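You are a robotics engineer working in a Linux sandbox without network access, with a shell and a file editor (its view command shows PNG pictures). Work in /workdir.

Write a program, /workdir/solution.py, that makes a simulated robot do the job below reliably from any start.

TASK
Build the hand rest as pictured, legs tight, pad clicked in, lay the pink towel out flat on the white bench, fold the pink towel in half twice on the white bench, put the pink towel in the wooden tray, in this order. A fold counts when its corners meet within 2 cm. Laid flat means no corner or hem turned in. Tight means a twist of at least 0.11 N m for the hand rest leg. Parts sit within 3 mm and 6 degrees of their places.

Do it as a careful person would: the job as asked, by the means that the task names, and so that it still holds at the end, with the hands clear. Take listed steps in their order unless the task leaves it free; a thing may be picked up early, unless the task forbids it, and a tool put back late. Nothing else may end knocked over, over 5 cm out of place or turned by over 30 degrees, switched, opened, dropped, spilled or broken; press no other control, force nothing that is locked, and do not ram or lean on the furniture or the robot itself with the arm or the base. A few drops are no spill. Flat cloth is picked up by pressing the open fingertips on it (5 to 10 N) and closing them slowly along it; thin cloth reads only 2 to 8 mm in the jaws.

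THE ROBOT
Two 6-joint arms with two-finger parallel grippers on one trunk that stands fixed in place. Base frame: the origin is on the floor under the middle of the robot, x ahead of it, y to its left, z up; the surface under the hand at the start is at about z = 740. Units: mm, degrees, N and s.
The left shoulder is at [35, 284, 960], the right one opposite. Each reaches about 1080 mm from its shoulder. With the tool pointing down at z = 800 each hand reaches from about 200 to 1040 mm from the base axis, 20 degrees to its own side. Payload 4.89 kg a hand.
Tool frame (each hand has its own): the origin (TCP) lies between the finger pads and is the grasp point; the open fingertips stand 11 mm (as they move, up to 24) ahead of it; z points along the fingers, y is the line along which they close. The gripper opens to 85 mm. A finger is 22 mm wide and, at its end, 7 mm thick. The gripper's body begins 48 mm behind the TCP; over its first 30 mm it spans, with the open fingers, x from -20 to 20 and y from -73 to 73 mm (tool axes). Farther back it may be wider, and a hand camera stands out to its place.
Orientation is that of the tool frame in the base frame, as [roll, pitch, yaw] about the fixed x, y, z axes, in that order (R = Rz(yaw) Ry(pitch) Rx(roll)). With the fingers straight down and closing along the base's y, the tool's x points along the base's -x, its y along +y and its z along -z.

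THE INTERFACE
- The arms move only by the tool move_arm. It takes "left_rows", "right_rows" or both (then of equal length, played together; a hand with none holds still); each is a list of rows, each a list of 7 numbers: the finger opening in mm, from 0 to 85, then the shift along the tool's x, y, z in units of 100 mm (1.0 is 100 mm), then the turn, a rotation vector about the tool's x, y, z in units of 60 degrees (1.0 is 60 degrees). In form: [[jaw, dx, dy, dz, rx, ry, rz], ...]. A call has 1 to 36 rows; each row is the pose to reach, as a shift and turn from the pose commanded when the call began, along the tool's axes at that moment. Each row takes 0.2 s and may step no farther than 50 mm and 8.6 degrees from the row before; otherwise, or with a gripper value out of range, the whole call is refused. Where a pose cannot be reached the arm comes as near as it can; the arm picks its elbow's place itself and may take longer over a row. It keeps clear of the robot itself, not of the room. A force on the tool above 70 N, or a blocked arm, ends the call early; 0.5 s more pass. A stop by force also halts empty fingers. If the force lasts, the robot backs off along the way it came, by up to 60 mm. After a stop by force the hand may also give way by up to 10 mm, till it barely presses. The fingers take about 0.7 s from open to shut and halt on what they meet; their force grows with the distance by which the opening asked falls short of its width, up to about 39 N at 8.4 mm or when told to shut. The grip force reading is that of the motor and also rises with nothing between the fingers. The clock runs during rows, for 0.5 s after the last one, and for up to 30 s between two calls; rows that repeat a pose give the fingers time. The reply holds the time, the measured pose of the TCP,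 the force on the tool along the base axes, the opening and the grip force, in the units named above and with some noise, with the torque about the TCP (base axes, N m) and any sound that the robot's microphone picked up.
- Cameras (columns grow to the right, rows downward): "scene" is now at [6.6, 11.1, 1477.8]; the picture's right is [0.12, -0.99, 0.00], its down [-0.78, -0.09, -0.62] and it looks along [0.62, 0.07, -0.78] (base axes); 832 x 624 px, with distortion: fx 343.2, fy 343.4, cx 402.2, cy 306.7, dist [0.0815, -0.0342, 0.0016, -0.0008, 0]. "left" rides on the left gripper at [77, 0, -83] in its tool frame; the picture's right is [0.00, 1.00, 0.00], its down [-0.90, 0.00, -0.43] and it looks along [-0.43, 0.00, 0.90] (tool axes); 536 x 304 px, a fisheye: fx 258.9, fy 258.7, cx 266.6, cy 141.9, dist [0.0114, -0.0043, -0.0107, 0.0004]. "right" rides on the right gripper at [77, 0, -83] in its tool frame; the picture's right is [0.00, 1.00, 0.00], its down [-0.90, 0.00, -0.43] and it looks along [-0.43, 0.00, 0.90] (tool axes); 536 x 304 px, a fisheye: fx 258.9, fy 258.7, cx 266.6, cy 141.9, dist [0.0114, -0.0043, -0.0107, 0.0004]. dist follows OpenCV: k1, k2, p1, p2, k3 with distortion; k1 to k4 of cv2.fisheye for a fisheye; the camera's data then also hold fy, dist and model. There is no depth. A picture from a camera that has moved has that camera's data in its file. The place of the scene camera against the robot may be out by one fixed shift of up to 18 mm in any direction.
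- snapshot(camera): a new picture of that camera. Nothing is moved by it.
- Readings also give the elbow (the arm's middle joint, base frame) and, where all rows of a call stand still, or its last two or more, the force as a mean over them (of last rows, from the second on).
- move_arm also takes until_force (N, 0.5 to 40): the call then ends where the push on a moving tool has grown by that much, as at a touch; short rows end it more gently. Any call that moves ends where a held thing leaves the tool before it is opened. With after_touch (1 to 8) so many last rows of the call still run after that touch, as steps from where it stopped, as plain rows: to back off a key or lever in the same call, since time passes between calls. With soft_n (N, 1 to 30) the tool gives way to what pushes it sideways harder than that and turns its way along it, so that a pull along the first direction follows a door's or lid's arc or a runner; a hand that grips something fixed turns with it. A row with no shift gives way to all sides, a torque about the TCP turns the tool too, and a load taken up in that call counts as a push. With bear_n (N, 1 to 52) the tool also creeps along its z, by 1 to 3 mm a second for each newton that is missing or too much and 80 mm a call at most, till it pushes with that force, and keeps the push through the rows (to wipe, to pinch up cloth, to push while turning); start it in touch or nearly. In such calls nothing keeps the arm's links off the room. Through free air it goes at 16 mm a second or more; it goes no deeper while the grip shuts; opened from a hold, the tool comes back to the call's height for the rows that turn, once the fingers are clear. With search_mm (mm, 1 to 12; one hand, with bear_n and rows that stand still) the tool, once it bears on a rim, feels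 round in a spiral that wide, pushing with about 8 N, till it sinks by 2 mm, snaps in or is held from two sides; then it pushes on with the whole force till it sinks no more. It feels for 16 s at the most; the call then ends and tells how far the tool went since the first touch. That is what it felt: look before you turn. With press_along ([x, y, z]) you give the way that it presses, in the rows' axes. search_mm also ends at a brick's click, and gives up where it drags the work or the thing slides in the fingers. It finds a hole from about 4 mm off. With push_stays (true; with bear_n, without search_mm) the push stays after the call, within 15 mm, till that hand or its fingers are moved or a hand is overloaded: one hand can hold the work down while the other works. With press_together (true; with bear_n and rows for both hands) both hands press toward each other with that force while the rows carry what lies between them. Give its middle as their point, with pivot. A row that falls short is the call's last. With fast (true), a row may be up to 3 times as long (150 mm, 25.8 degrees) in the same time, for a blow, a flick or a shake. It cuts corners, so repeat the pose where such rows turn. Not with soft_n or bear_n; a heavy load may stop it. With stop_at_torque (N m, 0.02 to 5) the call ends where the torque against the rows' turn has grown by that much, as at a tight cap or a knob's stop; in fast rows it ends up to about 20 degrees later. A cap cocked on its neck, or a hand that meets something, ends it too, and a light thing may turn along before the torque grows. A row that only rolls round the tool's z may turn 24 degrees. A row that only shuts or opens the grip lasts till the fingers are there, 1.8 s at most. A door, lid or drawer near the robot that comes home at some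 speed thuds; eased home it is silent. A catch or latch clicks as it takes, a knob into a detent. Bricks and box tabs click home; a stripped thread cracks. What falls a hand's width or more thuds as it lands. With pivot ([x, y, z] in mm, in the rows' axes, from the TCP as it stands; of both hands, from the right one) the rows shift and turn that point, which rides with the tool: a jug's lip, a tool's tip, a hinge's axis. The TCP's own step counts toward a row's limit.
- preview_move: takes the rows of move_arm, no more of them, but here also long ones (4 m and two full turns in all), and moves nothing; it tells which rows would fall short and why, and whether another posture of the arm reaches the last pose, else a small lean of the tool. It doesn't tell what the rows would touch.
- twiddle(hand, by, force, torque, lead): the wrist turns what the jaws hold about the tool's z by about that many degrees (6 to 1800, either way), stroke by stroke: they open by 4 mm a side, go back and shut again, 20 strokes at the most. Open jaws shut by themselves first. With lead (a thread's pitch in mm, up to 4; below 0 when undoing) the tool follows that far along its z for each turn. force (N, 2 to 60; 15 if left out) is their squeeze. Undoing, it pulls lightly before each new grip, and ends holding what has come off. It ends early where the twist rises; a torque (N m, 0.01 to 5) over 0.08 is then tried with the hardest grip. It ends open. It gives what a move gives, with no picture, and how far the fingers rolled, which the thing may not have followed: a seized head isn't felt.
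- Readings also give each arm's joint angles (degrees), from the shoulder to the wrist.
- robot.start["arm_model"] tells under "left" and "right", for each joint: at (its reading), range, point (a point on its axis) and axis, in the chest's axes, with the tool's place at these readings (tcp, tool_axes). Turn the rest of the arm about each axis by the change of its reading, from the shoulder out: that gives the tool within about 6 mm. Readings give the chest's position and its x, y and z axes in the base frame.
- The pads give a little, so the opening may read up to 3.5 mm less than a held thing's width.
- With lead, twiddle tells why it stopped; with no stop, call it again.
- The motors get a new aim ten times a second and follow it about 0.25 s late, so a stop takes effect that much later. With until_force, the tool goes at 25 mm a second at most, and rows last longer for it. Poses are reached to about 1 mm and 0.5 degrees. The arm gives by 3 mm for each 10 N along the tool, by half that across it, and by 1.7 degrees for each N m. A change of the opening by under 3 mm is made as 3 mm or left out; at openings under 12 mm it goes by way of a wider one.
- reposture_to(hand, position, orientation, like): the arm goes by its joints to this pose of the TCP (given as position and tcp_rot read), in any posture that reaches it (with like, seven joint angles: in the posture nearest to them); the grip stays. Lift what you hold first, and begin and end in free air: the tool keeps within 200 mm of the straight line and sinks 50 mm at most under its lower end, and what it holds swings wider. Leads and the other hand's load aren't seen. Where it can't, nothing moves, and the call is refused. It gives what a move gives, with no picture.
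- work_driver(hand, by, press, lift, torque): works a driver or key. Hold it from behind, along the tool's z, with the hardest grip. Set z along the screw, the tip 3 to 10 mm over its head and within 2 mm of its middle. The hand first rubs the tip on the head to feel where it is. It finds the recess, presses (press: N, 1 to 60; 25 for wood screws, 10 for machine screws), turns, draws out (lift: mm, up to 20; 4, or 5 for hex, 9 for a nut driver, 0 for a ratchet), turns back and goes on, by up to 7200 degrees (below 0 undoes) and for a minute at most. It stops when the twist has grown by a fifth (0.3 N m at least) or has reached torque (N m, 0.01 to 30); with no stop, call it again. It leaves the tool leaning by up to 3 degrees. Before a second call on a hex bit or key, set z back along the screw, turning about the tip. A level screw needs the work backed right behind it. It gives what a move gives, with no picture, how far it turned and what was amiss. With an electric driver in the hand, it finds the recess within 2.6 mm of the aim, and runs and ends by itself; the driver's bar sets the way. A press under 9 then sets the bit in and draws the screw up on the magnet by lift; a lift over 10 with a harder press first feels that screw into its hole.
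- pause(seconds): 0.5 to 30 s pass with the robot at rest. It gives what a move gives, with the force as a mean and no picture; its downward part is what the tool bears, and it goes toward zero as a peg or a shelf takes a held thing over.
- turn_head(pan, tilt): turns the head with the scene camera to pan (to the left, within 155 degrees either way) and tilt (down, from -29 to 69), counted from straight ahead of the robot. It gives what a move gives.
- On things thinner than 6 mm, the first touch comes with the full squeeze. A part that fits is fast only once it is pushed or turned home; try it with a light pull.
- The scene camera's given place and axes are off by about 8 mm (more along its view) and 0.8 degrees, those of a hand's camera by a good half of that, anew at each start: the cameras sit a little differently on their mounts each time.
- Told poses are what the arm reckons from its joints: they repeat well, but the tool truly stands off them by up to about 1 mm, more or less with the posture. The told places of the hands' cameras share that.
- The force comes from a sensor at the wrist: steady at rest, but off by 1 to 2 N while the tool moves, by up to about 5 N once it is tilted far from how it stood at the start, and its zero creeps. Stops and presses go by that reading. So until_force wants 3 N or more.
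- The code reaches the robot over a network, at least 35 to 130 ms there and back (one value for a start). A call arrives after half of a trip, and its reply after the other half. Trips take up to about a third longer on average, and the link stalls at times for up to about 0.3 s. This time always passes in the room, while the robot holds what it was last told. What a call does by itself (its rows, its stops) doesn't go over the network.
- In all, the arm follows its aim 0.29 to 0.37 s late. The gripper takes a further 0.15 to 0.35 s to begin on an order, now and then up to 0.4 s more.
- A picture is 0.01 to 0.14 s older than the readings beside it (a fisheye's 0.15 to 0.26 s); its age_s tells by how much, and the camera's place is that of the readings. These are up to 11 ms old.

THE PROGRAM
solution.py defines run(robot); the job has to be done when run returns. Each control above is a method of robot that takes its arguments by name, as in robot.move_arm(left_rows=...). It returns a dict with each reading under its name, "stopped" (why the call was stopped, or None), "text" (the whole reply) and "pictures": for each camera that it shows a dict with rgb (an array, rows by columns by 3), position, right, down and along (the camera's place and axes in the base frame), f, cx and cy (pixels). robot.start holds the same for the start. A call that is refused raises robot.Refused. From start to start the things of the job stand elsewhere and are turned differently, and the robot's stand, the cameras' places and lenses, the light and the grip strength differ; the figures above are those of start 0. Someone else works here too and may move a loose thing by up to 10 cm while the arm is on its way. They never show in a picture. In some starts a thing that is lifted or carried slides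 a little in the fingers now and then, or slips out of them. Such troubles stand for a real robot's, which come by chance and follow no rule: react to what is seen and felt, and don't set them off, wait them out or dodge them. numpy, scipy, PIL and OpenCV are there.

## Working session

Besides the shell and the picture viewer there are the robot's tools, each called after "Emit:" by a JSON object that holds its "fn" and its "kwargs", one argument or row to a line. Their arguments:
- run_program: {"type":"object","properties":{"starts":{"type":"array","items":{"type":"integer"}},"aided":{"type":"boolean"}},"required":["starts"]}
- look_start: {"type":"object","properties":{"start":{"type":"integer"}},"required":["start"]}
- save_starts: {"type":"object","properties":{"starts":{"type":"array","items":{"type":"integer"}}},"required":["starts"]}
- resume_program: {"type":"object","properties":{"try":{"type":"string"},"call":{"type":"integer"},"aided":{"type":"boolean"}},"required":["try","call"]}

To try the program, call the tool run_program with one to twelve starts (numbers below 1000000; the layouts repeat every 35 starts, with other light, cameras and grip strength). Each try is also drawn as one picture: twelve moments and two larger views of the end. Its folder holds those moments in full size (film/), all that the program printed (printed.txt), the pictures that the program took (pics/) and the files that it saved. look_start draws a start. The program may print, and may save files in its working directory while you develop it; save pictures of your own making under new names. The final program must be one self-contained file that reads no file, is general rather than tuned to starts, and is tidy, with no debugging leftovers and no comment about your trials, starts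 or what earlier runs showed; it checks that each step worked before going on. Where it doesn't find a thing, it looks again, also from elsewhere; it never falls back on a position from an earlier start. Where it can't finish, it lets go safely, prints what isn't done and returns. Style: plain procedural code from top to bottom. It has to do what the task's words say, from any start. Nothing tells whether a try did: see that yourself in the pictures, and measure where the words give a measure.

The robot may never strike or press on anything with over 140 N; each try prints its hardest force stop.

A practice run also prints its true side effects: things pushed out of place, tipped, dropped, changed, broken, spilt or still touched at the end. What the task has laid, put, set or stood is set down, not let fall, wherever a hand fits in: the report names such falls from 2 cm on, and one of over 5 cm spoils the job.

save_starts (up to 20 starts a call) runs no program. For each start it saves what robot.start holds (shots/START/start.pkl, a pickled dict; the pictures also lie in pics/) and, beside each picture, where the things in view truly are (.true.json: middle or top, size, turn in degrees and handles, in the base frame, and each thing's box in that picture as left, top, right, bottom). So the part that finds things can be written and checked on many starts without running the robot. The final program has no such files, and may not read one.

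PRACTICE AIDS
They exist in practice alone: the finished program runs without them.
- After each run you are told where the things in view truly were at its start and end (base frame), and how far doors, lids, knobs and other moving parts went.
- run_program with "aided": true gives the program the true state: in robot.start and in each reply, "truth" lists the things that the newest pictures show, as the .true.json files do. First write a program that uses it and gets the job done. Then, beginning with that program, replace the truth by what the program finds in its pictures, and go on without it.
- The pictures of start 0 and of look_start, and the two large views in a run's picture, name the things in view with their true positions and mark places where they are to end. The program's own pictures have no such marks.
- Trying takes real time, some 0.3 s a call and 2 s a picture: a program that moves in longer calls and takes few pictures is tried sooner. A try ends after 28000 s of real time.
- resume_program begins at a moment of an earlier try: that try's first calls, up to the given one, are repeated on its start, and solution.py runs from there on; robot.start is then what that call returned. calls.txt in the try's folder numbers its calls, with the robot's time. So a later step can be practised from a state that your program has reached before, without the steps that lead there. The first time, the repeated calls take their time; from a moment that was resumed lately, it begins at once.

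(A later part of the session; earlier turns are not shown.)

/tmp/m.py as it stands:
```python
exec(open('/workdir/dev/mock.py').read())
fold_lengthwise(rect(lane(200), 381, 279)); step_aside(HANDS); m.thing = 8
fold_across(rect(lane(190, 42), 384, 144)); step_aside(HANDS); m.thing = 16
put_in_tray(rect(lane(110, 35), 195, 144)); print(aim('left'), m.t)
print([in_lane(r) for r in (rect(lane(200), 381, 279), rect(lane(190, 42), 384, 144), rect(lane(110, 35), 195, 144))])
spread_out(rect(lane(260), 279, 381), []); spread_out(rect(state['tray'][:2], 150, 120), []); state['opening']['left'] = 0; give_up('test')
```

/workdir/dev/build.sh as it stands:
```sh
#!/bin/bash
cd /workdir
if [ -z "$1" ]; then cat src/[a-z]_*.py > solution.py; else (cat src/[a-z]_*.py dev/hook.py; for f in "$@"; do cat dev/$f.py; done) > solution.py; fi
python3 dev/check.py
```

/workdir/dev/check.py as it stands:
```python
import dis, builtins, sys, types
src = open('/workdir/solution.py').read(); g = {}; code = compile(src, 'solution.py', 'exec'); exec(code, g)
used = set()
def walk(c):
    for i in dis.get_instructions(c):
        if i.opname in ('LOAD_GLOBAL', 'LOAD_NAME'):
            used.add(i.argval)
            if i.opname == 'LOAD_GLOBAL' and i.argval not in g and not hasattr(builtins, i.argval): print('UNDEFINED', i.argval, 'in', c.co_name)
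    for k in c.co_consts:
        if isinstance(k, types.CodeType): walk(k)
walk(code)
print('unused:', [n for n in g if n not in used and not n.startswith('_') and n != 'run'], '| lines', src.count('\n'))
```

```bash
cd /workdir && cat src/a_motion.py src/d_cloth.py src/z_run.py
```

```text
import math

import cv2
import numpy as np
from scipy.optimize import least_squares
from scipy.spatial.transform import Rotation

STEPS = ('build the hand rest', 'lay the towel flat', 'fold the towel twice', 'put the towel in the tray')
HANDS = ('left', 'right')
BENCH_Z = 740.0
BOARD_Z = 746.0
BOARD = (340, 270)
BASE = (190, 66)
DECK = (210, 58)
PAD = (197, 50)
LEG = (24, 24)
TRAY = (270, 200)
TOWEL = (381, 279)
DOUBLED = (384, 144)
QUARTERED = (193, 140)
STUD_OFFSET = 65
LEG_TORQUE = 0.18
RIGHT_SHOULDER = (35, -284)
CAMERA_IN_TOOL = np.array([77.0, 0.0, -83.0])
MOUNT_SPREAD = np.array([2.5, 2.5, 4, 0.25, 0.25, 0.25, 0.1, 0.1, 0.2])
HAND_BALLS = np.array([[0, 22, 10, 12], [0, -22, 10, 12], [0, 45, -50, 27], [0, -45, -50, 27],
                       [77, 0, -83, 23], [0, 0, -100, 45], [0, 0, -200, 55]])
FINGERS_DOWN = np.diag([-1.0, 1.0, -1.0])

state = {}


def first_found(attempts, trouble):
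    """The result of the first attempt that gives one. Attempts are made only as they are needed."""
    for result in attempts:
        if result is not None:
            return result
    raise RuntimeError(trouble)


# ---------------------------------------------------------------- geometry

def unit(v):
    return np.asarray(v, float) / np.linalg.norm(v)


def way(degrees):
    return np.array([math.cos(math.radians(degrees)), math.sin(math.radians(degrees))])


def bearing(v):
    return math.degrees(math.atan2(v[1], v[0]))


def wrap(degrees, period=360):
    return (degrees + period / 2) % period - period / 2


def distance(a, b):
    return math.hypot(a[0] - b[0], a[1] - b[1])


def beside(place, along, across=0.0):
    """A point counted from a place [x, y, yaw], along it and to its left."""
    return place[:2] + along * way(place[2]) + across * way(place[2] + 90)


def pose(xy, z, yaw=0.0, pitch=0.0, roll=0.0):
    """A pose of the TCP. At zero angles the fingers point down and the camera looks ahead.

    Pitch leans the fingers the way the camera looks, roll leans them to its left.
    """
    return np.array([xy[0], xy[1], z, yaw, pitch, roll], float)


def tool_axes(p):
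    return Rotation.from_euler('ZYX', [p[3], -p[4], p[5]], degrees=True).as_matrix() @ FINGERS_DOWN


def shifted(p, by):
    return p + np.r_[by, np.zeros(6 - len(by))]


def tips_at(p, opening=0):
    """The pose that brings the middle of the fingertips, not the TCP, to p."""
    lead = math.sqrt(57 ** 2 - (opening / 2 - 5.5) ** 2) - 32.6
    return shifted(p, -lead * tool_axes(p)[:, 2])


# ---------------------------------------------------------------- motion

def reading(hand, name):
    return np.array(state['reply'][f'{hand}_{name}'], float)


def measured(hand):
    axes = Rotation.from_euler('xyz', reading(hand, 'tcp_rot'), degrees=True).as_matrix()
    yaw, nod, roll = Rotation.from_matrix(axes @ FINGERS_DOWN).as_euler('ZYX', degrees=True)
    return np.r_[reading(hand, 'position'), yaw, -nod, roll]


def aim(hand):
    return state['aim'][hand].copy()


def take_reply(reply, goals):
    """Keeps track of the commanded poses, which rows count from. A loaded arm lags behind its own."""
    state['reply'] = reply
    for hand, goal in goals.items():
        now, force = measured(hand), reading(hand, 'wrist_force')
        if np.linalg.norm(force) > 4:
            along = tool_axes(now)[:, 2]
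            now = shifted(now, -0.15 * (force + along * (force @ along)))
        miss = now - goal
        miss[3] = wrap(miss[3])
        arrived = np.linalg.norm(miss[:3]) < 1.5 and np.linalg.norm(miss[3:]) < 1
        state['aim'][hand] = goal + miss * (0.25 if arrived else 1)
    return reply


def row(start, goal, opening):
    back = tool_axes(start).T
    turn = Rotation.from_matrix(back @ tool_axes(goal)).as_rotvec(degrees=True)
    return np.r_[opening, back @ (goal - start)[:3] / 100, turn / 60].tolist()


def can_reach(goals):
    rows = {f'{hand}_rows': [row(aim(hand), p, 40) for p in np.linspace(aim(hand), goal, 5)[1:]]
            for hand, goal in goals.items()}
    return 'fall short' not in state['robot'].preview_move(**rows)['text']


def play(tracks, **options):
    """Runs {hand: [(pose, opening), ...]} row by row; it ends early if a call is stopped."""
    for first in range(0, len(next(iter(tracks.values()))), 36):
        rows, goals = {}, {}
        for hand, track in tracks.items():
            start, part = aim(hand), track[first:first + 36]
            if np.linalg.norm(part[0][0][:3] - start[:3]) > 49 or np.linalg.norm(part[0][0][3:] - start[3:]) > 8.5:
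                return state['reply']
            rows[f'{hand}_rows'] = [row(start, p, opening) for p, opening in part]
            goals[hand], state['opening'][hand] = part[-1]
        if take_reply(state['robot'].move_arm(**rows, **options), goals)['stopped']:
            break
    return state['reply']


def move(paths, opening=None, step=40, hold=0, **options):
    """Takes the hands together through {hand: [pose, ...]}; tells whether they got to the end."""
    tracks = {hand: [] for hand in paths}
    last = {hand: aim(hand) for hand in paths}
    for goals in zip(*paths.values()):
        legs = {hand: goal - last[hand] for hand, goal in zip(paths, goals)}
        count = 1 + int(max(max(np.linalg.norm(leg[:3]) / step, np.linalg.norm(leg[3:]) / 7) for leg in legs.values()))
        for hand, leg in legs.items():
            jaw = state['opening'][hand] if opening is None else opening
            tracks[hand] += [(last[hand] + leg * (i + 1) / count, jaw) for i in range(count)]
            last[hand] = last[hand] + leg
    reply = play({hand: track + track[-1:] * hold for hand, track in tracks.items()}, **options)
    return not reply['stopped'] and all(np.linalg.norm((aim(hand) - last[hand])[:3]) < 6 for hand in paths)


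def fingers(hands, openings, **options):
    return play({hand: [(aim(hand), opening) for opening in openings] for hand in hands}, **options)


def travel(goals, opening=None, clear=905, hold=0):
    """Goes to {hand: pose} by way of a height that clears everything on the work surface."""
    paths = {}
    for hand, goal in goals.items():
        up, over = aim(hand), goal.copy()
        up[2], over[2] = max(up[2], clear), max(over[2], clear)
        paths[hand] = [up, over, goal]
    return move(paths, opening, hold=hold)


def withdraw(goals):
    """Takes empty hands out of the way. An arm that cannot rise where it is first draws in a little."""
    for _ in range(3):
        if not goals or travel(goals, 85):
            return
        for hand, goal in goals.items():
            move({hand: [0.85 * aim(hand) + 0.15 * goal]}, step=15)
    raise RuntimeError('an arm cannot get clear')


def park(*hands):
    withdraw({hand: pose((340, 470 if hand == 'left' else -600), 1080) for hand in hands})


def begin(robot):
    state.update(robot=robot, reply=robot.pause(seconds=0.5), cast={}, done=0)
    state['aim'] = {hand: measured(hand) for hand in HANDS}
    state['opening'] = {hand: 85 for hand in HANDS}
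    state['mount'] = {camera: np.zeros(len(MOUNT_SPREAD)) for camera in (*HANDS, 'scene')}


# ---------------------------------------------------------------- seeing the towel

def lane(along=0.0, across=0.0):
    """A place on the free stretch of bench left of the work board, counted from the middle of its near end."""
    side = max(state['board'][1] + BOARD[1] / 2, state['rest'][1] + 40)
    return np.array([max(state['board'][0] - 180, 280) + along, side + 165 + across])


def trace_towel(pictures, z):
    """The rim of the towel's footprint as points 2 mm apart, anticlockwise. What stands higher is carved away."""
    places = grid(np.mean([picture['position'][:2] for picture in pictures], 0), (450, 400), 1.25)
    views = [top_view(picture, places, z) for picture in pictures]
    pink, unseen = np.array([is_pink(view) for view in views]), np.isnan(views)[..., 0]
    mask = (pink.any(0) & (pink | unseen).all(0)).astype(np.uint8)
    mask = cv2.medianBlur(cv2.morphologyEx(mask, cv2.MORPH_CLOSE, np.ones((3, 3))), 5)
    rim = max(cv2.findContours(mask, cv2.RETR_EXTERNAL, cv2.CHAIN_APPROX_NONE)[0], key=cv2.contourArea, default=None)
    if rim is None or cv2.contourArea(rim) < 3000:
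        return None
    rim = places[rim[:, 0, 1], rim[:, 0, 0]]
    rim = np.mean([np.roll(rim, shift, 0) for shift in (-1, 0, 1)], 0)
    along = np.r_[0, np.cumsum(np.linalg.norm(np.diff(rim, axis=0), axis=1))]
    return np.stack([np.interp(np.arange(0, along[-1], 2), along, column) for column in rim.T], 1)


def find_towel(near):
    """Looks at the towel from three sides, and again from elsewhere if it isn't there. The arm keeps off the wall."""
    for elsewhere in (lane(170, 300), lane(170), lane(170, -150), lane(250, 150)):
        yaw = 90 if near[1] < lane(0, 150)[1] else -90
        z = (BOARD_Z if outside_block(near, state['tray'], TRAY) < 0 else BENCH_Z) + 3
        rim = trace_towel([look('left', near + side, 420, yaw) for side in ((-77, 110), (77, 0), (-77, -110))], z)
        if rim is not None and distance(rim.mean(0), near) < 150:
            return rim
        near = elsewhere if rim is None else rim.mean(0)
    raise RuntimeError('the towel is not in sight')


def straight_run(rim):
    """How many points of the rim, from its first one on, lie nearly in a line."""
    for count in range(10, len(rim)):
        run = rim[4:count] - rim[4]
        if abs(run @ way(bearing(run[-1]) + 90)).max() > 2 + 0.05 * count:
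            return count
    return len(rim)


def corners_of(rim):
    """The points of the rim that stick out, each with a mark for how much it looks like a corner of the towel."""
    back, ahead = rim - np.roll(rim, 14, 0), np.roll(rim, -14, 0) - rim
    turn = np.array([wrap(bearing(a) - bearing(b)) for a, b in zip(ahead, back)])
    corners = []
    for index in np.flatnonzero((turn > 40) & (turn == np.max([np.roll(turn, k) for k in range(-12, 13)], 0))):
        sides = [np.roll(rim, -index, 0), np.roll(rim, -index - 1, 0)[::-1]]
        runs = [straight_run(side) for side in sides]
        starts = [side[4:12].mean(0) for side in sides]
        ways = [unit(side[16:24].mean(0) - start) for side, start in zip(sides, starts)]
        angle = np.clip(wrap(bearing(ways[1]) - bearing(ways[0]) - 90) + 90, 5, 175)
        apex = starts[0] + ways[0] * np.linalg.lstsq(np.c_[ways[0], -ways[1]], starts[1] - starts[0], rcond=None)[0][0]
        blunt = distance(apex, rim[index])
        square = math.exp(-((angle - 88) / 25) ** 2 - (blunt / 15) ** 2) * min(min(runs) / 50, 1) ** 2
        sharp = np.clip((turn[index] - 50) / 55, 0, 1)
        corners.append({'point': apex if blunt < 6 else rim[index], 'mark': max(square, 0.6 * sharp),
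                        'inward': unit(unit(ahead[index]) - unit(back[index])),
                        'sides': [side[:run] for side, run in zip(sides, runs)]})
    return corners


def rectangle(rim):
    """The tightest rectangle round the rim: its place, its size, and how far the rim falls short of it."""
    middle, size, yaw = cv2.minAreaRect(rim.astype(np.float32))
    box = cv2.boxPoints((middle, size, yaw))
    border = np.vstack([np.linspace(a, b, 20) for a, b in zip(box, np.roll(box, 1, 0))])
    shortfall = np.linalg.norm(border[:, None] - rim, axis=2).min(1).max()
    return np.r_[middle, wrap(yaw + 90 * (size[0] < size[1]), 180)], np.sort(size)[::-1], shortfall


def lies_flat(rim):
    _, size, shortfall = rectangle(rim)
    marks = [corner['mark'] for corner in corners_of(rim)]
    return abs(size - TOWEL).max() < 10 and shortfall < 13 and len(marks) == 4 and min(marks) > 0.7


def grip_choices(rim):
    """Pairs of places to pinch, the best first: the ends of a short hem, else two corners."""
    corners, choices = corners_of(rim), []
    for number, corner in enumerate(corners):
        for side, turn in zip(corner['sides'], (90, -90)):
            if len(side) > 110:
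                other = min(corners, key=lambda other: distance(other['point'], side[-1]))
                whole = distance(other['point'], side[-1]) < 25 and len(side) < 152
                end = other['point'] if whole else side[:135][-1]
                along = unit(end - corner['point'])
                inward = 14 * way(bearing(along) + turn)
                margin = 16 if whole and other['mark'] > 0.7 else 30
                choices.append((1 + corner['mark'] + (other['mark'] if whole else -0.2),
                                [corner['point'] + 16 * along + inward, end - margin * along + inward]))
        for other in corners[:number]:
            choices.append((corner['mark'] + other['mark'] - (distance(corner['point'], other['point']) > 400),
                            [c['point'] + 20 * c['inward'] for c in (corner, other)]))
    return [grips for _, grips in sorted(choices, key=lambda choice: -choice[0])]


# ---------------------------------------------------------------- handling the towel

def hand_balls(p):
    return p[:3] + HAND_BALLS[:, :3] @ tool_axes(p).T


def has_room(poses):
    """Whether hands in these poses keep off the hand rest, the tray's rim, what stands behind it, and each other."""
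    radii, balls = HAND_BALLS[:, 3], [hand_balls(p) for p in poses.values()]
    obstacles = [(state['rest'], (DECK[0], BASE[1]), 859),
                 *((np.r_[state['board'][:2] + at, 0], (200, 400), 1005) for at in ((280, 665), (390, 570)))]
    gaps = [np.maximum(outside_block(centres, place, size), centres[:, 2] - top) - radii
            for centres in balls for place, size, top in obstacles]
    gaps += [np.maximum(abs(outside_block(centres, state['tray'], TRAY) + 3) - 3, centres[:, 2] - 768) - radii
             for centres in balls]
    if len(balls) == 2:
        gaps.append(np.linalg.norm(balls[0][:, None] - balls[1], axis=2) - radii[:, None] - radii)
        wrists = balls[0][-1] - balls[1][-1]
        gaps.append(np.linalg.norm(wrists) - 120 - 80 * abs(unit(wrists)[0]))
    return min(np.min(gap) for gap in gaps) > 4


def pinch_poses(grips):
    """Ways to set one or two hands on these places, the best first: closing across the line between them."""
    if len(grips) == 1:
        return [{hand: tips_at(pose(grips[0], 748, yaw), 40)} for hand in HANDS for yaw in (0, 90, -90, 45, -45)]
    left, right = grips if -15 <= bearing(grips[0] - grips[1]) < 165 else grips[::-1]
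    line = bearing(left - right)
    right_yaws = [(line, 1)] + [(max(line - 180, -100), -1)] * (line > 55)
    return [{'left': tips_at(pose(left, 748, min(line, 145), left_lean), 40),
             'right': tips_at(pose(right, 748, yaw, sign * right_lean), 40)}
            for left_lean, right_lean in ((0, 0), (-7, 7), (-14, 14), (-18, -18)) for yaw, sign in right_yaws]


def holding_cloth(hands):
    return [hand for hand in hands if reading(hand, 'width') > 2]


def towel_unmoved(hand, rim):
    """Whether a last look shows no bare bench where the towel was found."""
    picture = photo(hand)
    bare = (tints(picture['rgb'])[0] < 0.1) & (picture['rgb'][..., 1] > 0.6)
    pixels = project(picture, np.c_[rim, np.full(len(rim), BENCH_Z + 3)])
    inside = cv2.fillPoly(np.zeros(bare.shape, np.uint8), [np.int32(pixels)], 1)
    return not cv2.erode(inside & bare, np.ones((19, 19)), borderValue=0).any()


def pinch(poses, rim, opening=40, from_outside=False):
    """Presses the open fingertips on the cloth, closes them slowly and lifts; gives the hands that have cloth.

    From outside, the hand moves so that its inner finger stands still and the rest of the towel stays as it is.
    """
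    hover = {hand: shifted(p, [0, 0, 35]) for hand, p in poses.items()}
    if not travel(hover, opening, hold=2) or not all(towel_unmoved(hand, rim) for hand in poses):
        return []
    move({hand: [p] for hand, p in poses.items()}, step=5, until_force=5)
    tracks, step = {}, 5 if from_outside else 10
    for hand, p in poses.items():
        inward = way(p[3] + 90) * np.sign((rim.mean(0) - p[:2]) @ way(p[3] + 90)) * from_outside
        tracks[hand] = [(shifted(aim(hand), inward * (opening - max(jaw, 14)) / 2), jaw)
                        for jaw in (opening, opening, *range(opening, 14, -step), 0)]
    play(tracks, bear_n=6)
    move({hand: [shifted(aim(hand), [0, 0, 40])] for hand in poses}, step=15)
    return holding_cloth(poses)


def release(hands, opening=35):
    """Opens the fingers and draws them out of the cloth along their own length."""
    move({hand: [shifted(aim(hand), [0, 0, 4])] for hand in hands}, opening, hold=2)
    move({hand: [shifted(aim(hand), -50 * tool_axes(aim(hand))[:, 2])] for hand in hands}, step=15)


def carry(paths, step):
    """Takes cloth through {hand: [pose, ...]}. If it slips from one hand they go on, so that the other lays it down."""
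    for goals in zip(*paths.values()):
        stage = {hand: [goal] for hand, goal in zip(paths, goals)}
        if not move(stage, step=step) and 'left the tool' in (state['reply']['stopped'] or ''):
            move(stage, step=step)


def hold_up(hands):
    """Lifts the towel clear over the lane, square to it, and pulls it taut; gives the span between the hands."""
    starts = {hand: aim(hand) for hand in hands}
    middle = np.mean([p[:2] for p in starts.values()], 0)
    turn = 90 - bearing(starts['left'] - starts['right']) if len(hands) == 2 else -starts[hands[0]][3]
    top = 1160 if len(hands) == 2 else 1250
    carry({hand: [pose(middle + share * (lane(90) - middle)
                       + distance(p, middle) * way(bearing(p[:2] - middle) + share * turn), z, p[3] + share * turn, p[4])
                  for share, z in ((0, 930), (0.4, top), (1, top))] for hand, p in starts.items()}, 35)
    if len(holding_cloth(hands)) < 2:
        return 0
    move({hand: [np.r_[lane(90, across), aim(hand)[2:]]] for hand, across in zip(HANDS, (230, -230))},
         step=3, until_force=3)
    return distance(aim('left'), aim('right')) - 8


def drag_along(hands, span):
    """Lowers the hanging towel till its lower edge lies down, and draws the rest out along the lane."""
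    hang = 345 if span else 420
    lean = np.interp(span, (100, 170), (12, 0)) if span else 0
    stages = [(-10, 814 + hang), (-5, 774 + hang), (90, 714 + hang), (min(hang, 400), 812 if span else 785)]
    sides = {'left': 1, 'right': -1}
    carry({hand: [pose(lane(along, sides[hand] * span / 2), z, aim(hand)[3], -lean * sides[hand] * np.sign(aim(hand)[3]))
                  for along, z in stages] for hand in hands}, 28)


def drag_across(span):
    """The same for a hold that is wider than the lane: the hands line up along it and draw the towel across."""
    hang = np.interp(span, (340, 420), (290, 245))
    along = 35 + span / 2
    stages = [(150, 30, 1160, 60, 0), (200, 70, 1120, 30, 10), (along, hang - 115, 790 + hang, 0, 25),
              (along, hang - 125, 745 + hang, 0, 25), (along, hang - 200, 700 + hang, 0, 15), (along, -105, 785, 0, -20)]
    carry({hand: [tips_at(pose(lane(x, y) + side * span / 2 * way(line), z - 24, line, pitch * (1 - line / 90), roll))
                  for x, y, z, line, roll in stages] for hand, side, pitch in (('left', 1, 20), ('right', -1, 0))}, 28)


def spread_out(rim, tried):
    """Takes the towel by the best of its corners that have not been tried, and lays it down anew."""
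    singles = [[corner['point'] + 20 * corner['inward']]
               for corner in sorted(corners_of(rim), key=lambda corner: -corner['mark'])]
    singles += [[point + inward * unit(rim.mean(0) - point)] for inward in (20, 60) for point in rim[::25]]
    fresh = [grips for grips in grip_choices(rim) + singles
             if not any(len(old) == len(grips) and np.allclose(np.sort(old, 0), np.sort(grips, 0), atol=14) for old in tried)]
    grips, poses = first_found(((grips, poses) for grips in fresh + singles for poses in pinch_poses(grips)
                                if has_room(poses) and can_reach(poses)), 'the towel offers no hold')
    tried.append(grips)
    step_aside([hand for hand in HANDS if hand not in poses])
    hands = pinch(poses, rim)
    step_aside([hand for hand in poses if hand not in hands])
    if hands:
        span = hold_up(hands)
        held = holding_cloth(hands)
        step_aside([hand for hand in hands if hand not in held])
        if len(held) == 2 and span > 285:
            drag_across(span)
        elif held:
            drag_along(held, span * (len(held) - 1))
        release(hands)
    step_aside(['right'])


def step_aside(hands):
    left = 330 if len(hands) == 1 else 150
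    withdraw({hand: pose(lane(120, left if hand == 'left' else -420), 1060) for hand in hands})


def spot_tray(picture):
    """The tray's place, though the towel and the fingers may hide part of it."""
    places = grid(picture['position'], (330, 330), 4)
    view = top_view(picture, places, 766)
    place, score = match_block(is_yellow(view) + 0.4 * (is_pink(view) | np.isnan(view[..., 0])), places, TRAY)
    if score < 0.55:
        return None
    place, quality = fit([picture], block(TRAY, BENCH_Z, 768), place, yellowness)
    return place if quality > 0.4 else None


def find_tray():
    views = ((350, -90), (420, -45), (250, -90), (350, 0))
    return first_found((spot_tray(look('left', lane(150, across), 450, yaw)) for across, yaw in views),
                       'the tray is not in sight')


# ---------------------------------------------------------------- the job

def give_up(trouble):
    """Sets down whatever the hands hold, takes them clear, and says what is left to do."""
    print(f'Stopped: {trouble}. Not done: {", ".join(STEPS[state["done"]:]) or "take the hands clear"}.')
    try:
        loaded = [hand for hand in HANDS if state['opening'][hand] == 0]
        if loaded:
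            move({hand: [np.r_[aim(hand)[:2], 775, aim(hand)[3:]]] for hand in loaded}, step=5, until_force=5)
            release(loaded, 85)
        park(*HANDS)
    except (RuntimeError, state['robot'].Refused) as more:
        print(f'The hands are not clear: {more}.')


def run(robot):
    begin(robot)
    try:
        survey()
        build_hand_rest()
        state['done'] = 1
        state['tray'] = find_tray()
        fold_and_put_away()
        state['done'] = len(STEPS)
        park(*HANDS)
        print('The job is done.')
    except (RuntimeError, robot.Refused) as trouble:
        give_up(trouble)
```

```bash
cd /workdir && cat src/b_vision.py; cat dev/hook.py; cat dev/mock.py
```

```text
# ---------------------------------------------------------------- pictures

def develop(camera, raw):
    """A picture with its colours scaled so that the bench is white, and the fingers blanked out.

    A close picture that shows too little of the bench keeps the colour cast of the one before.
    """
    rgb = raw['rgb'].astype(np.float32)
    pixels = rgb[::4, ::4].reshape(-1, 3)
    white = np.median(pixels[np.argsort(pixels.min(1))[-len(pixels) // 4:]], axis=0)
    if raw['position'][2] > 1100 or abs(white / white[1] - state['cast'][camera]).max() < 0.05:
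        state['cast'][camera] = white / white[1]
    rgb /= white[1] * state['cast'][camera]
    if camera in HANDS:
        v, u = np.mgrid[:rgb.shape[0], :rgb.shape[1]]
        aside, below = abs(u - raw['cx']) - 0.78 * state['opening'][camera], v - raw['cy']
        rgb[(aside > 0) & (below > 22 + 0.5 * np.maximum(aside - 54, 0)) | (below > 130)] = np.nan
    return dict(raw, camera=camera, rgb=rgb, position=np.array(raw['position'], float),
                axes=np.array([raw['right'], raw['down'], raw['along']], float))


def photo(camera):
    return develop(camera, state['robot'].snapshot(camera=camera)['pictures'][camera])


def glance(pan):
    state['robot'].turn_head(pan=pan, tilt=55)
    return photo('scene')


def look(hand, at, height, yaw=0.0, slant=0.0):
    """A picture of a place on the bench from that height, clear of the fingers."""
    eye = pose(at[:2] - way(yaw) * height * math.tan(math.radians(slant)), BOARD_Z + height, yaw, slant - 14.5)
    travel({hand: shifted(eye, -tool_axes(eye) @ CAMERA_IN_TOOL)}, 85 if state['opening'][hand] else 0, hold=2)
    return photo(hand)


def project(picture, points, mount=None):
    mount = state['mount'][picture['camera']] if mount is None else mount
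    twist, sag = Rotation.from_rotvec([mount[3:6], [*mount[6:8], 0]], degrees=True).as_matrix()
    q = ((points - picture['position']) @ (sag @ picture['axes'].T) - mount[:3]) @ twist
    k = picture['dist']
    off_axis = np.hypot(q[..., 0], q[..., 1]) + 1e-9
    angle = np.arctan2(off_axis, q[..., 2])
    if picture['model'] == 'fisheye':
        scale = angle * np.polyval([k[3], k[2], k[1], k[0], 1], np.minimum(angle, 1.3) ** 2) / off_axis
        x, y = q[..., 0] * scale, q[..., 1] * scale
    else:
        r = np.tan(np.minimum(angle, 1.03))
        x, y = q[..., 0] * r / off_axis, q[..., 1] * r / off_axis
        scale = np.polyval([k[4], k[1], k[0], 1], r ** 2) + 2 * (k[2] * y + k[3] * x)
        x, y = x * scale + k[3] * r ** 2, y * scale + k[2] * r ** 2
    return np.stack([picture['f'] * x + picture['cx'], picture['fy'] * y + picture['cy']], -1)


def colours_at(picture, pixels):
    return cv2.remap(picture['rgb'], pixels.astype(np.float32), None, cv2.INTER_LINEAR, borderValue=(np.nan,) * 3)


def grid(middle, half, cell):
    x, y = (np.arange(m - h, m + h, cell) for m, h in zip(middle, half))
    return np.stack(np.meshgrid(x, y, indexing='ij'), -1)


def top_view(picture, places, z):
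    """The colours that a picture shows at a grid of places at height z; NaN where it shows nothing."""
    return colours_at(picture, project(picture, np.dstack([places, np.full(places.shape[:2], z)])))


def seen_as(test, pictures, places, z):
    return np.any([test(top_view(picture, places, z)) for picture in pictures], 0)


def tints(rgb):
    return np.log((rgb[..., 0] + 0.03) / (rgb[..., 1] + 0.03)), np.log((rgb[..., 2] + 0.03) / (rgb[..., 1] + 0.03))


def is_pink(rgb):
    red, blue = tints(rgb)
    return (red > 0.15) & (blue > 0.15 * red) & (blue < 0.8 * red) & (rgb[..., 0] > 0.15)


def is_purple(rgb):
    red, blue = tints(rgb)
    return (blue > 0.08) & (blue > 0.8 * red) & (red > -0.03) & (rgb[..., 2] - rgb[..., 1] > 0.05)


def is_yellow(rgb):
    red, blue = tints(rgb)
    return (red - blue > 0.25) & (blue < -0.1) & (rgb[..., 0] > 0.15)


def is_pad(rgb):
    red, blue = tints(cv2.GaussianBlur(rgb, (3, 3), 0))
    return (red > 0.028) & (red < 0.15) & (red - blue > 0.02) & (blue > -0.14) & (rgb[..., 1] > 0.4)


def darkness(rgb):
    return -rgb[..., 1]


def yellowness(rgb):
    return rgb[..., 0] - rgb[..., 2]


def blush(rgb):
    return 5 * (rgb[..., 0] - 0.7 * rgb[..., 1] - 0.3 * rgb[..., 2]) + 0.4 * np.minimum(rgb[..., 1], 0.6)


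# ---------------------------------------------------------------- rigid things

def block(size, low, high, rounding=0.0):
    """Points on the rims of an upright block with rounded corners."""
    rim = [np.sign(way(a)) * (np.array(size) / 2 - rounding) + rounding * way(a) for a in np.arange(7.5, 360, 15)]
    return np.unique([[*point, z] for point in rim for z in (low, high)], axis=0)


def placed(points, place):
    """Points of a thing in the base frame. A place is [x, y, yaw], or [x, y, yaw, pitch, roll, rise]."""
    x, y, *turn, rise = np.r_[place, np.zeros(6 - len(place))]
    return Rotation.from_euler('ZYX', turn, degrees=True).apply(points - [0, 0, 760]) + [x, y, 760 + rise]


def outline(picture, shape, place, shade, reach):
    """Looks for a convex shape's outline within reach (pixels) of where it is expected.

    Gives points of the shape, the pixels where its shade falls off, the outward directions there,
    and the share of the outline that was found.
    """
    corners = project(picture, placed(shape, place))
    hull = cv2.convexHull(corners.astype(np.float32), returnPoints=False).ravel()
    points = np.vstack([np.linspace(shape[i], shape[j], 1 + int(distance(corners[i], corners[j]) / 1.5), endpoint=False)
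                        for i, j in zip(hull, np.roll(hull, -1))])
    pixels = project(picture, placed(points, place))
    tangent = np.roll(pixels, -1, 0) - np.roll(pixels, 1, 0)
    normals = tangent[:, ::-1] * [1, -1] / (np.linalg.norm(tangent, axis=1)[:, None] + 1e-9)
    steps = np.arange(-reach - 3, reach + 3.1, 0.25)
    profiles = shade(colours_at(picture, pixels[:, None] + steps[:, None] * normals[:, None]))
    seen = np.isfinite(profiles).all(1)
    fall = -np.gradient(cv2.GaussianBlur(np.nan_to_num(profiles) * seen[:, None], (0, 0), 4, sigmaY=1.2), 0.25, axis=1)
    best = 12 + np.argmax(fall[:, 12:-12], axis=1)
    good = seen & (fall[np.arange(len(best)), best] > 0.02) & (abs(steps[best]) < reach - 0.3)
    return points[good], (pixels + steps[best][:, None] * normals)[good], normals[good], good.mean()


def misses(picture, found, place, mount=None):
    points, pixels, normals, _ = found
    return ((project(picture, placed(points, place), mount) - pixels) * normals).sum(1)


def fit(pictures, shape, place, shade, reaches=(8, 4, 2.5)):
    """Refines a thing's place by its outline; also gives the share of the outline that agrees."""
    guess = place = np.array(place, float)
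    for reach in reaches:
        found = [outline(picture, shape, place, shade, reach) for picture in pictures]

        def errors(v):
            return np.concatenate([misses(p, f, v[:-1]) - v[-1] for p, f in zip(pictures, found)]
                                  + [(v[:-1] - guess) / [30, 30, 30, 5, 5, 2][:len(guess)], v[-1:]])

        result = least_squares(errors, np.r_[place, 0], loss='cauchy', f_scale=reach / 5)
        place = result.x[:-1]
    close = abs(result.fun[:-len(result.x)] + result.x[-1]) < 1.8
    return place, close.sum() / max(len(close), 1) * np.mean([f[3] for f in found])


def match_block(mask, places, size):
    """The place where a rectangle best covers the mask with none of it round about, and its score."""
    cell = places[1, 0, 0] - places[0, 0, 0]
    half = (math.hypot(*size) // (2 * cell) + 7) * cell
    offsets = grid((0, 0), (half, half), cell)[1:, 1:]
    best = (-1, None)
    for yaw in range(-90, 90, 3):
        outside = outside_block(offsets, np.array([0, 0, yaw]), size)
        body, rim = outside < 0, (outside > 1) & (outside < 10)
        score = cv2.filter2D(mask.astype(np.float32), -1, body / body.sum() - 0.5 * rim / rim.sum(),
                             borderType=cv2.BORDER_CONSTANT)
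        if score.max() > best[0]:
            best = (score.max(), np.r_[places.reshape(-1, 2)[score.argmax()], yaw])
    return best[::-1]


def outside_block(points, place, size):
    """How far points lie outside a rectangle (below 0: inside)."""
    offsets = np.asarray(points)[..., :2] - place[:2]
    return np.maximum(abs(offsets @ way(place[2])) - size[0] / 2, abs(offsets @ way(place[2] + 90)) - size[1] / 2)


def spot_board(pictures):
    places = grid((560, -150), (450, 600), 5)
    purple = cv2.medianBlur(seen_as(is_purple, pictures, places, BOARD_Z).astype(np.uint8), 3)
    place, score = match_block(cv2.morphologyEx(purple, cv2.MORPH_CLOSE, np.ones((25, 25))), places, BOARD)
    return place if score > 0.5 else None


def calibrate(pictures, board):
    """Works out how a camera really sits on its mount, and the board's place, from the board's outline."""
    shape = block(BOARD, BENCH_Z + 1, BOARD_Z - 1, 12)
    apparent = [fit([picture], shape, board, darkness, (16, 8, 4))[0] for picture in pictures]
    values = np.r_[board, np.zeros(len(MOUNT_SPREAD))]
    for reach in (7, 4, 2.5):
        found = [outline(picture, shape, place, darkness, reach) for picture, place in zip(pictures, apparent)]

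        def errors(v):
            edges = np.concatenate([misses(p, f, v[:3], v[3:]) - v[-1] for p, f in zip(pictures, found)])
            return np.r_[np.arctan(edges * 4 / reach), v[3:] / MOUNT_SPREAD]

        result = least_squares(errors, values)
        values = result.x
        state['mount'][pictures[0]['camera']] = values[3:]
        apparent = [values[:3]] * len(pictures)
    return values[:3], np.mean(abs(result.fun) < 0.8) * np.mean([f[3] for f in found])

# ======== dev hooks
import time as _time, traceback as _tb, pickle as _pk, json as _json
_print = print
def print(*a):
    with open('log.txt', 'a') as f: _print(*a, file=f)
np.set_printoptions(precision=1, suppress=True, linewidth=250)
_T = {}; _depth = [0]; _n = [0]
def _s(v):
    if isinstance(v, dict): return '<pic>' if 'rgb' in v else '<reply>' if 'stopped' in v else '{' + ','.join(f'{k}:{_s(x)}' for k, x in v.items()) + '}'
    if isinstance(v, np.ndarray): return str([round(float(x), 1) for x in v.ravel()]).replace(' ', '') if v.size <= 12 else f'<{v.shape}>'
    if isinstance(v, (list, tuple)): return '(' + ' '.join(_s(x) for x in v[:8]) + ')'
    if isinstance(v, float): return f'{v:.2f}'
    if callable(v): return v.__name__
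    return str(v)
def _truth(r):
    for t in r.get('truth') or []:
        if 'centre' not in t: continue
        if t['name'] == 'pink towel':
            key = [t.get('own_corners'), t.get('top_z'), t.get('lies_open')]
            with open('towel.jsonl', 'a') as f: _print(_json.dumps([_n[0], t]), file=f)
            if _T.get(t['name']) != key: print('      TRUE towel', str([[int(x) for x in c] for c in key[0]]).replace(' ', ''), key[1:])
            _T[t['name']] = key; continue
        key = np.array(t['centre'] + [t.get('tilt', 0), 0 if 'leg' in t['name'] else t.get('yaw', 0) % 180])
        old = _T.setdefault(t['name'], [])
        if not any(abs(key - o).max() < 1.5 for o in old):
            if old or any(k in t['name'] for k in ('rest', 'pad', 'tray', 'board')): print('      TRUE', t['name'], t['centre'], t.get('yaw'), t.get('tilt'))
            old.append(key)
class _Robot:
    def __init__(s, r): s.r = r; s.start = r.start; s.Refused = r.Refused; _truth(r.start)
    def __getattr__(s, name):
        def call(**k):
            r = getattr(s.r, name)(**k); _n[0] += 1; _truth(r)
            if name == 'preview_move': return r
            opts = {a: b for a, b in k.items() if 'rows' not in a}
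            extra = [l[:150] for l in r['text'].split('\n') if any(w in l for w in ('heard', 'rolled', 'short', 'reach', 'other arm', 'slid', 'left the'))]
            if name == 'snapshot': print(f'      #{_n[0]} snap', k['camera'], *extra)
            elif opts or r['stopped'] or extra:
                hs = [h for h in HANDS if h + '_rows' in k or k.get('hand') == h]
                print(f'      #{_n[0]} t{r["t"]:.0f}', opts, *[f'{h[0]} {_s(np.array(r[h+"_position"]))} F{_s(np.array(r[h+"_wrist_force"]))} w{r[h+"_width"]}' for h in hs], (r['stopped'] or '')[:110], *[e for e in extra if not e.startswith('stopped')])
            return r
        return call
def _trace(name):
    f = globals()[name]
    def g(*a, **k):
        _depth[0] += 1
        try: out = f(*a, **k)
        finally: _depth[0] -= 1
        print(' ' * _depth[0] + name, _s(a), '->', _s(out)); return out
    g.__wrapped__ = f; globals()[name] = g
for _name in 'calibrate match_block fit spot_legs grasp touch_down seat screw_on_leg lay_deck click_pad find_tray spot_tray pinch hold_up drag_across drag_along part_unmoved towel_unmoved can_reach lay_doubled fold_lengthwise fold_across put_in_tray rectangle'.split():
    if _name in globals(): _trace(_name)
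# dry run with a kinematic fake robot: catches crashes and row-limit violations only
import sys, os; os.chdir('/tmp'); exec(open('/workdir/solution.py').read())
class Mock:
    Refused = ValueError
    def __init__(s):
        s.P = {h: np.array([500., 200 if h == 'left' else -200, 1020]) for h in HANDS}; s.R = {h: FINGERS_DOWN.copy() for h in HANDS}; s.w = {h: 85 for h in HANDS}; s.t = 0; s.start = s.rep(); s.thing = 4
    def rep(s, stop=None):
        r = {'t': s.t, 'stopped': stop, 'text': 'snap'}
        for h in HANDS: r.update({h+'_position': s.P[h].tolist(), h+'_tcp_rot': Rotation.from_matrix(s.R[h]).as_euler('xyz', degrees=True).tolist(), h+'_wrist_force': [0, 0, 0], h+'_width': s.w[h], h+'_joint angles': [0]*7})
        return r
    def pause(s, **k): return s.rep()
    def preview_move(s, **k): return s.rep()
    def twiddle(s, **k): return s.rep('rose to the torque')
    def move_arm(s, **k):
        for h in HANDS:
            if h+'_rows' not in k: continue
            P0, R0 = s.P[h].copy(), s.R[h].copy(); n = len(k[h+'_rows']); assert n <= 36
            for r in k[h+'_rows']:
                P = P0+R0@r[1:4]*100; R = R0@Rotation.from_rotvec(np.array(r[4:])*60, degrees=True).as_matrix()
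                assert np.linalg.norm(P-s.P[h]) <= 50 and np.degrees(Rotation.from_matrix(R.T@s.R[h]).magnitude()) <= 8.6 and 0 <= r[0] <= 85
                s.P[h], s.R[h], s.w[h] = P, R, max(r[0], s.thing)
        s.t += n*.2+.5
        if k.get('until_force') == 3: return s.rep('force')
        return s.rep()
m = Mock(); begin(m); state.update(board=np.array([550., -245, 0]), rest=np.array([595., -153, 0]), tray=np.array([534., 455, 17]))
def rect(c, a, b):
    K = np.array([(-a, -b), (a, -b), (a, b), (-a, b), (-a, -b)])/2+c
    return np.vstack([np.linspace(p, q, int(distance(p, q)/2), endpoint=False) for p, q in zip(K, K[1:])])
towel_unmoved = part_unmoved = lambda *a: True
find_tray = lambda *a: state['tray']
```

```bash
cd /workdir && bash dev/build.sh && sed -i 's|^put_in_tray(rect|find_towel = lambda near: rect(state["tray"][:2], 195, 144)\nput_in_tray(rect|' /tmp/m.py && python3 /tmp/m.py; bash dev/build.sh which r4 v3; cat dev/R
```

```text
unused: [] | lines 1053
[511.90250206 499.91523003 846.5140222   17.           0.
 -12.        ] 64.80000000000001
[np.True_, np.True_, np.True_]
Stopped: test. Not done: build the hand rest, lay the towel flat, fold the towel twice, put the towel in the tray.
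unused: [] | lines 1158
#!/bin/bash
for r in /workdir/runs/$1_start*; do echo "## ${r##*start} spans: $(grep -h '^ *hold_up' $r/log.txt | awk '{printf "%d ", $NF}')"; grep -h "RESULT\|blocked\|fell short\|left the\|Error" $r/log.txt | sed "s/RESULT //; s/'//g; s/, spine.*}//" | cut -c1-190; done
```

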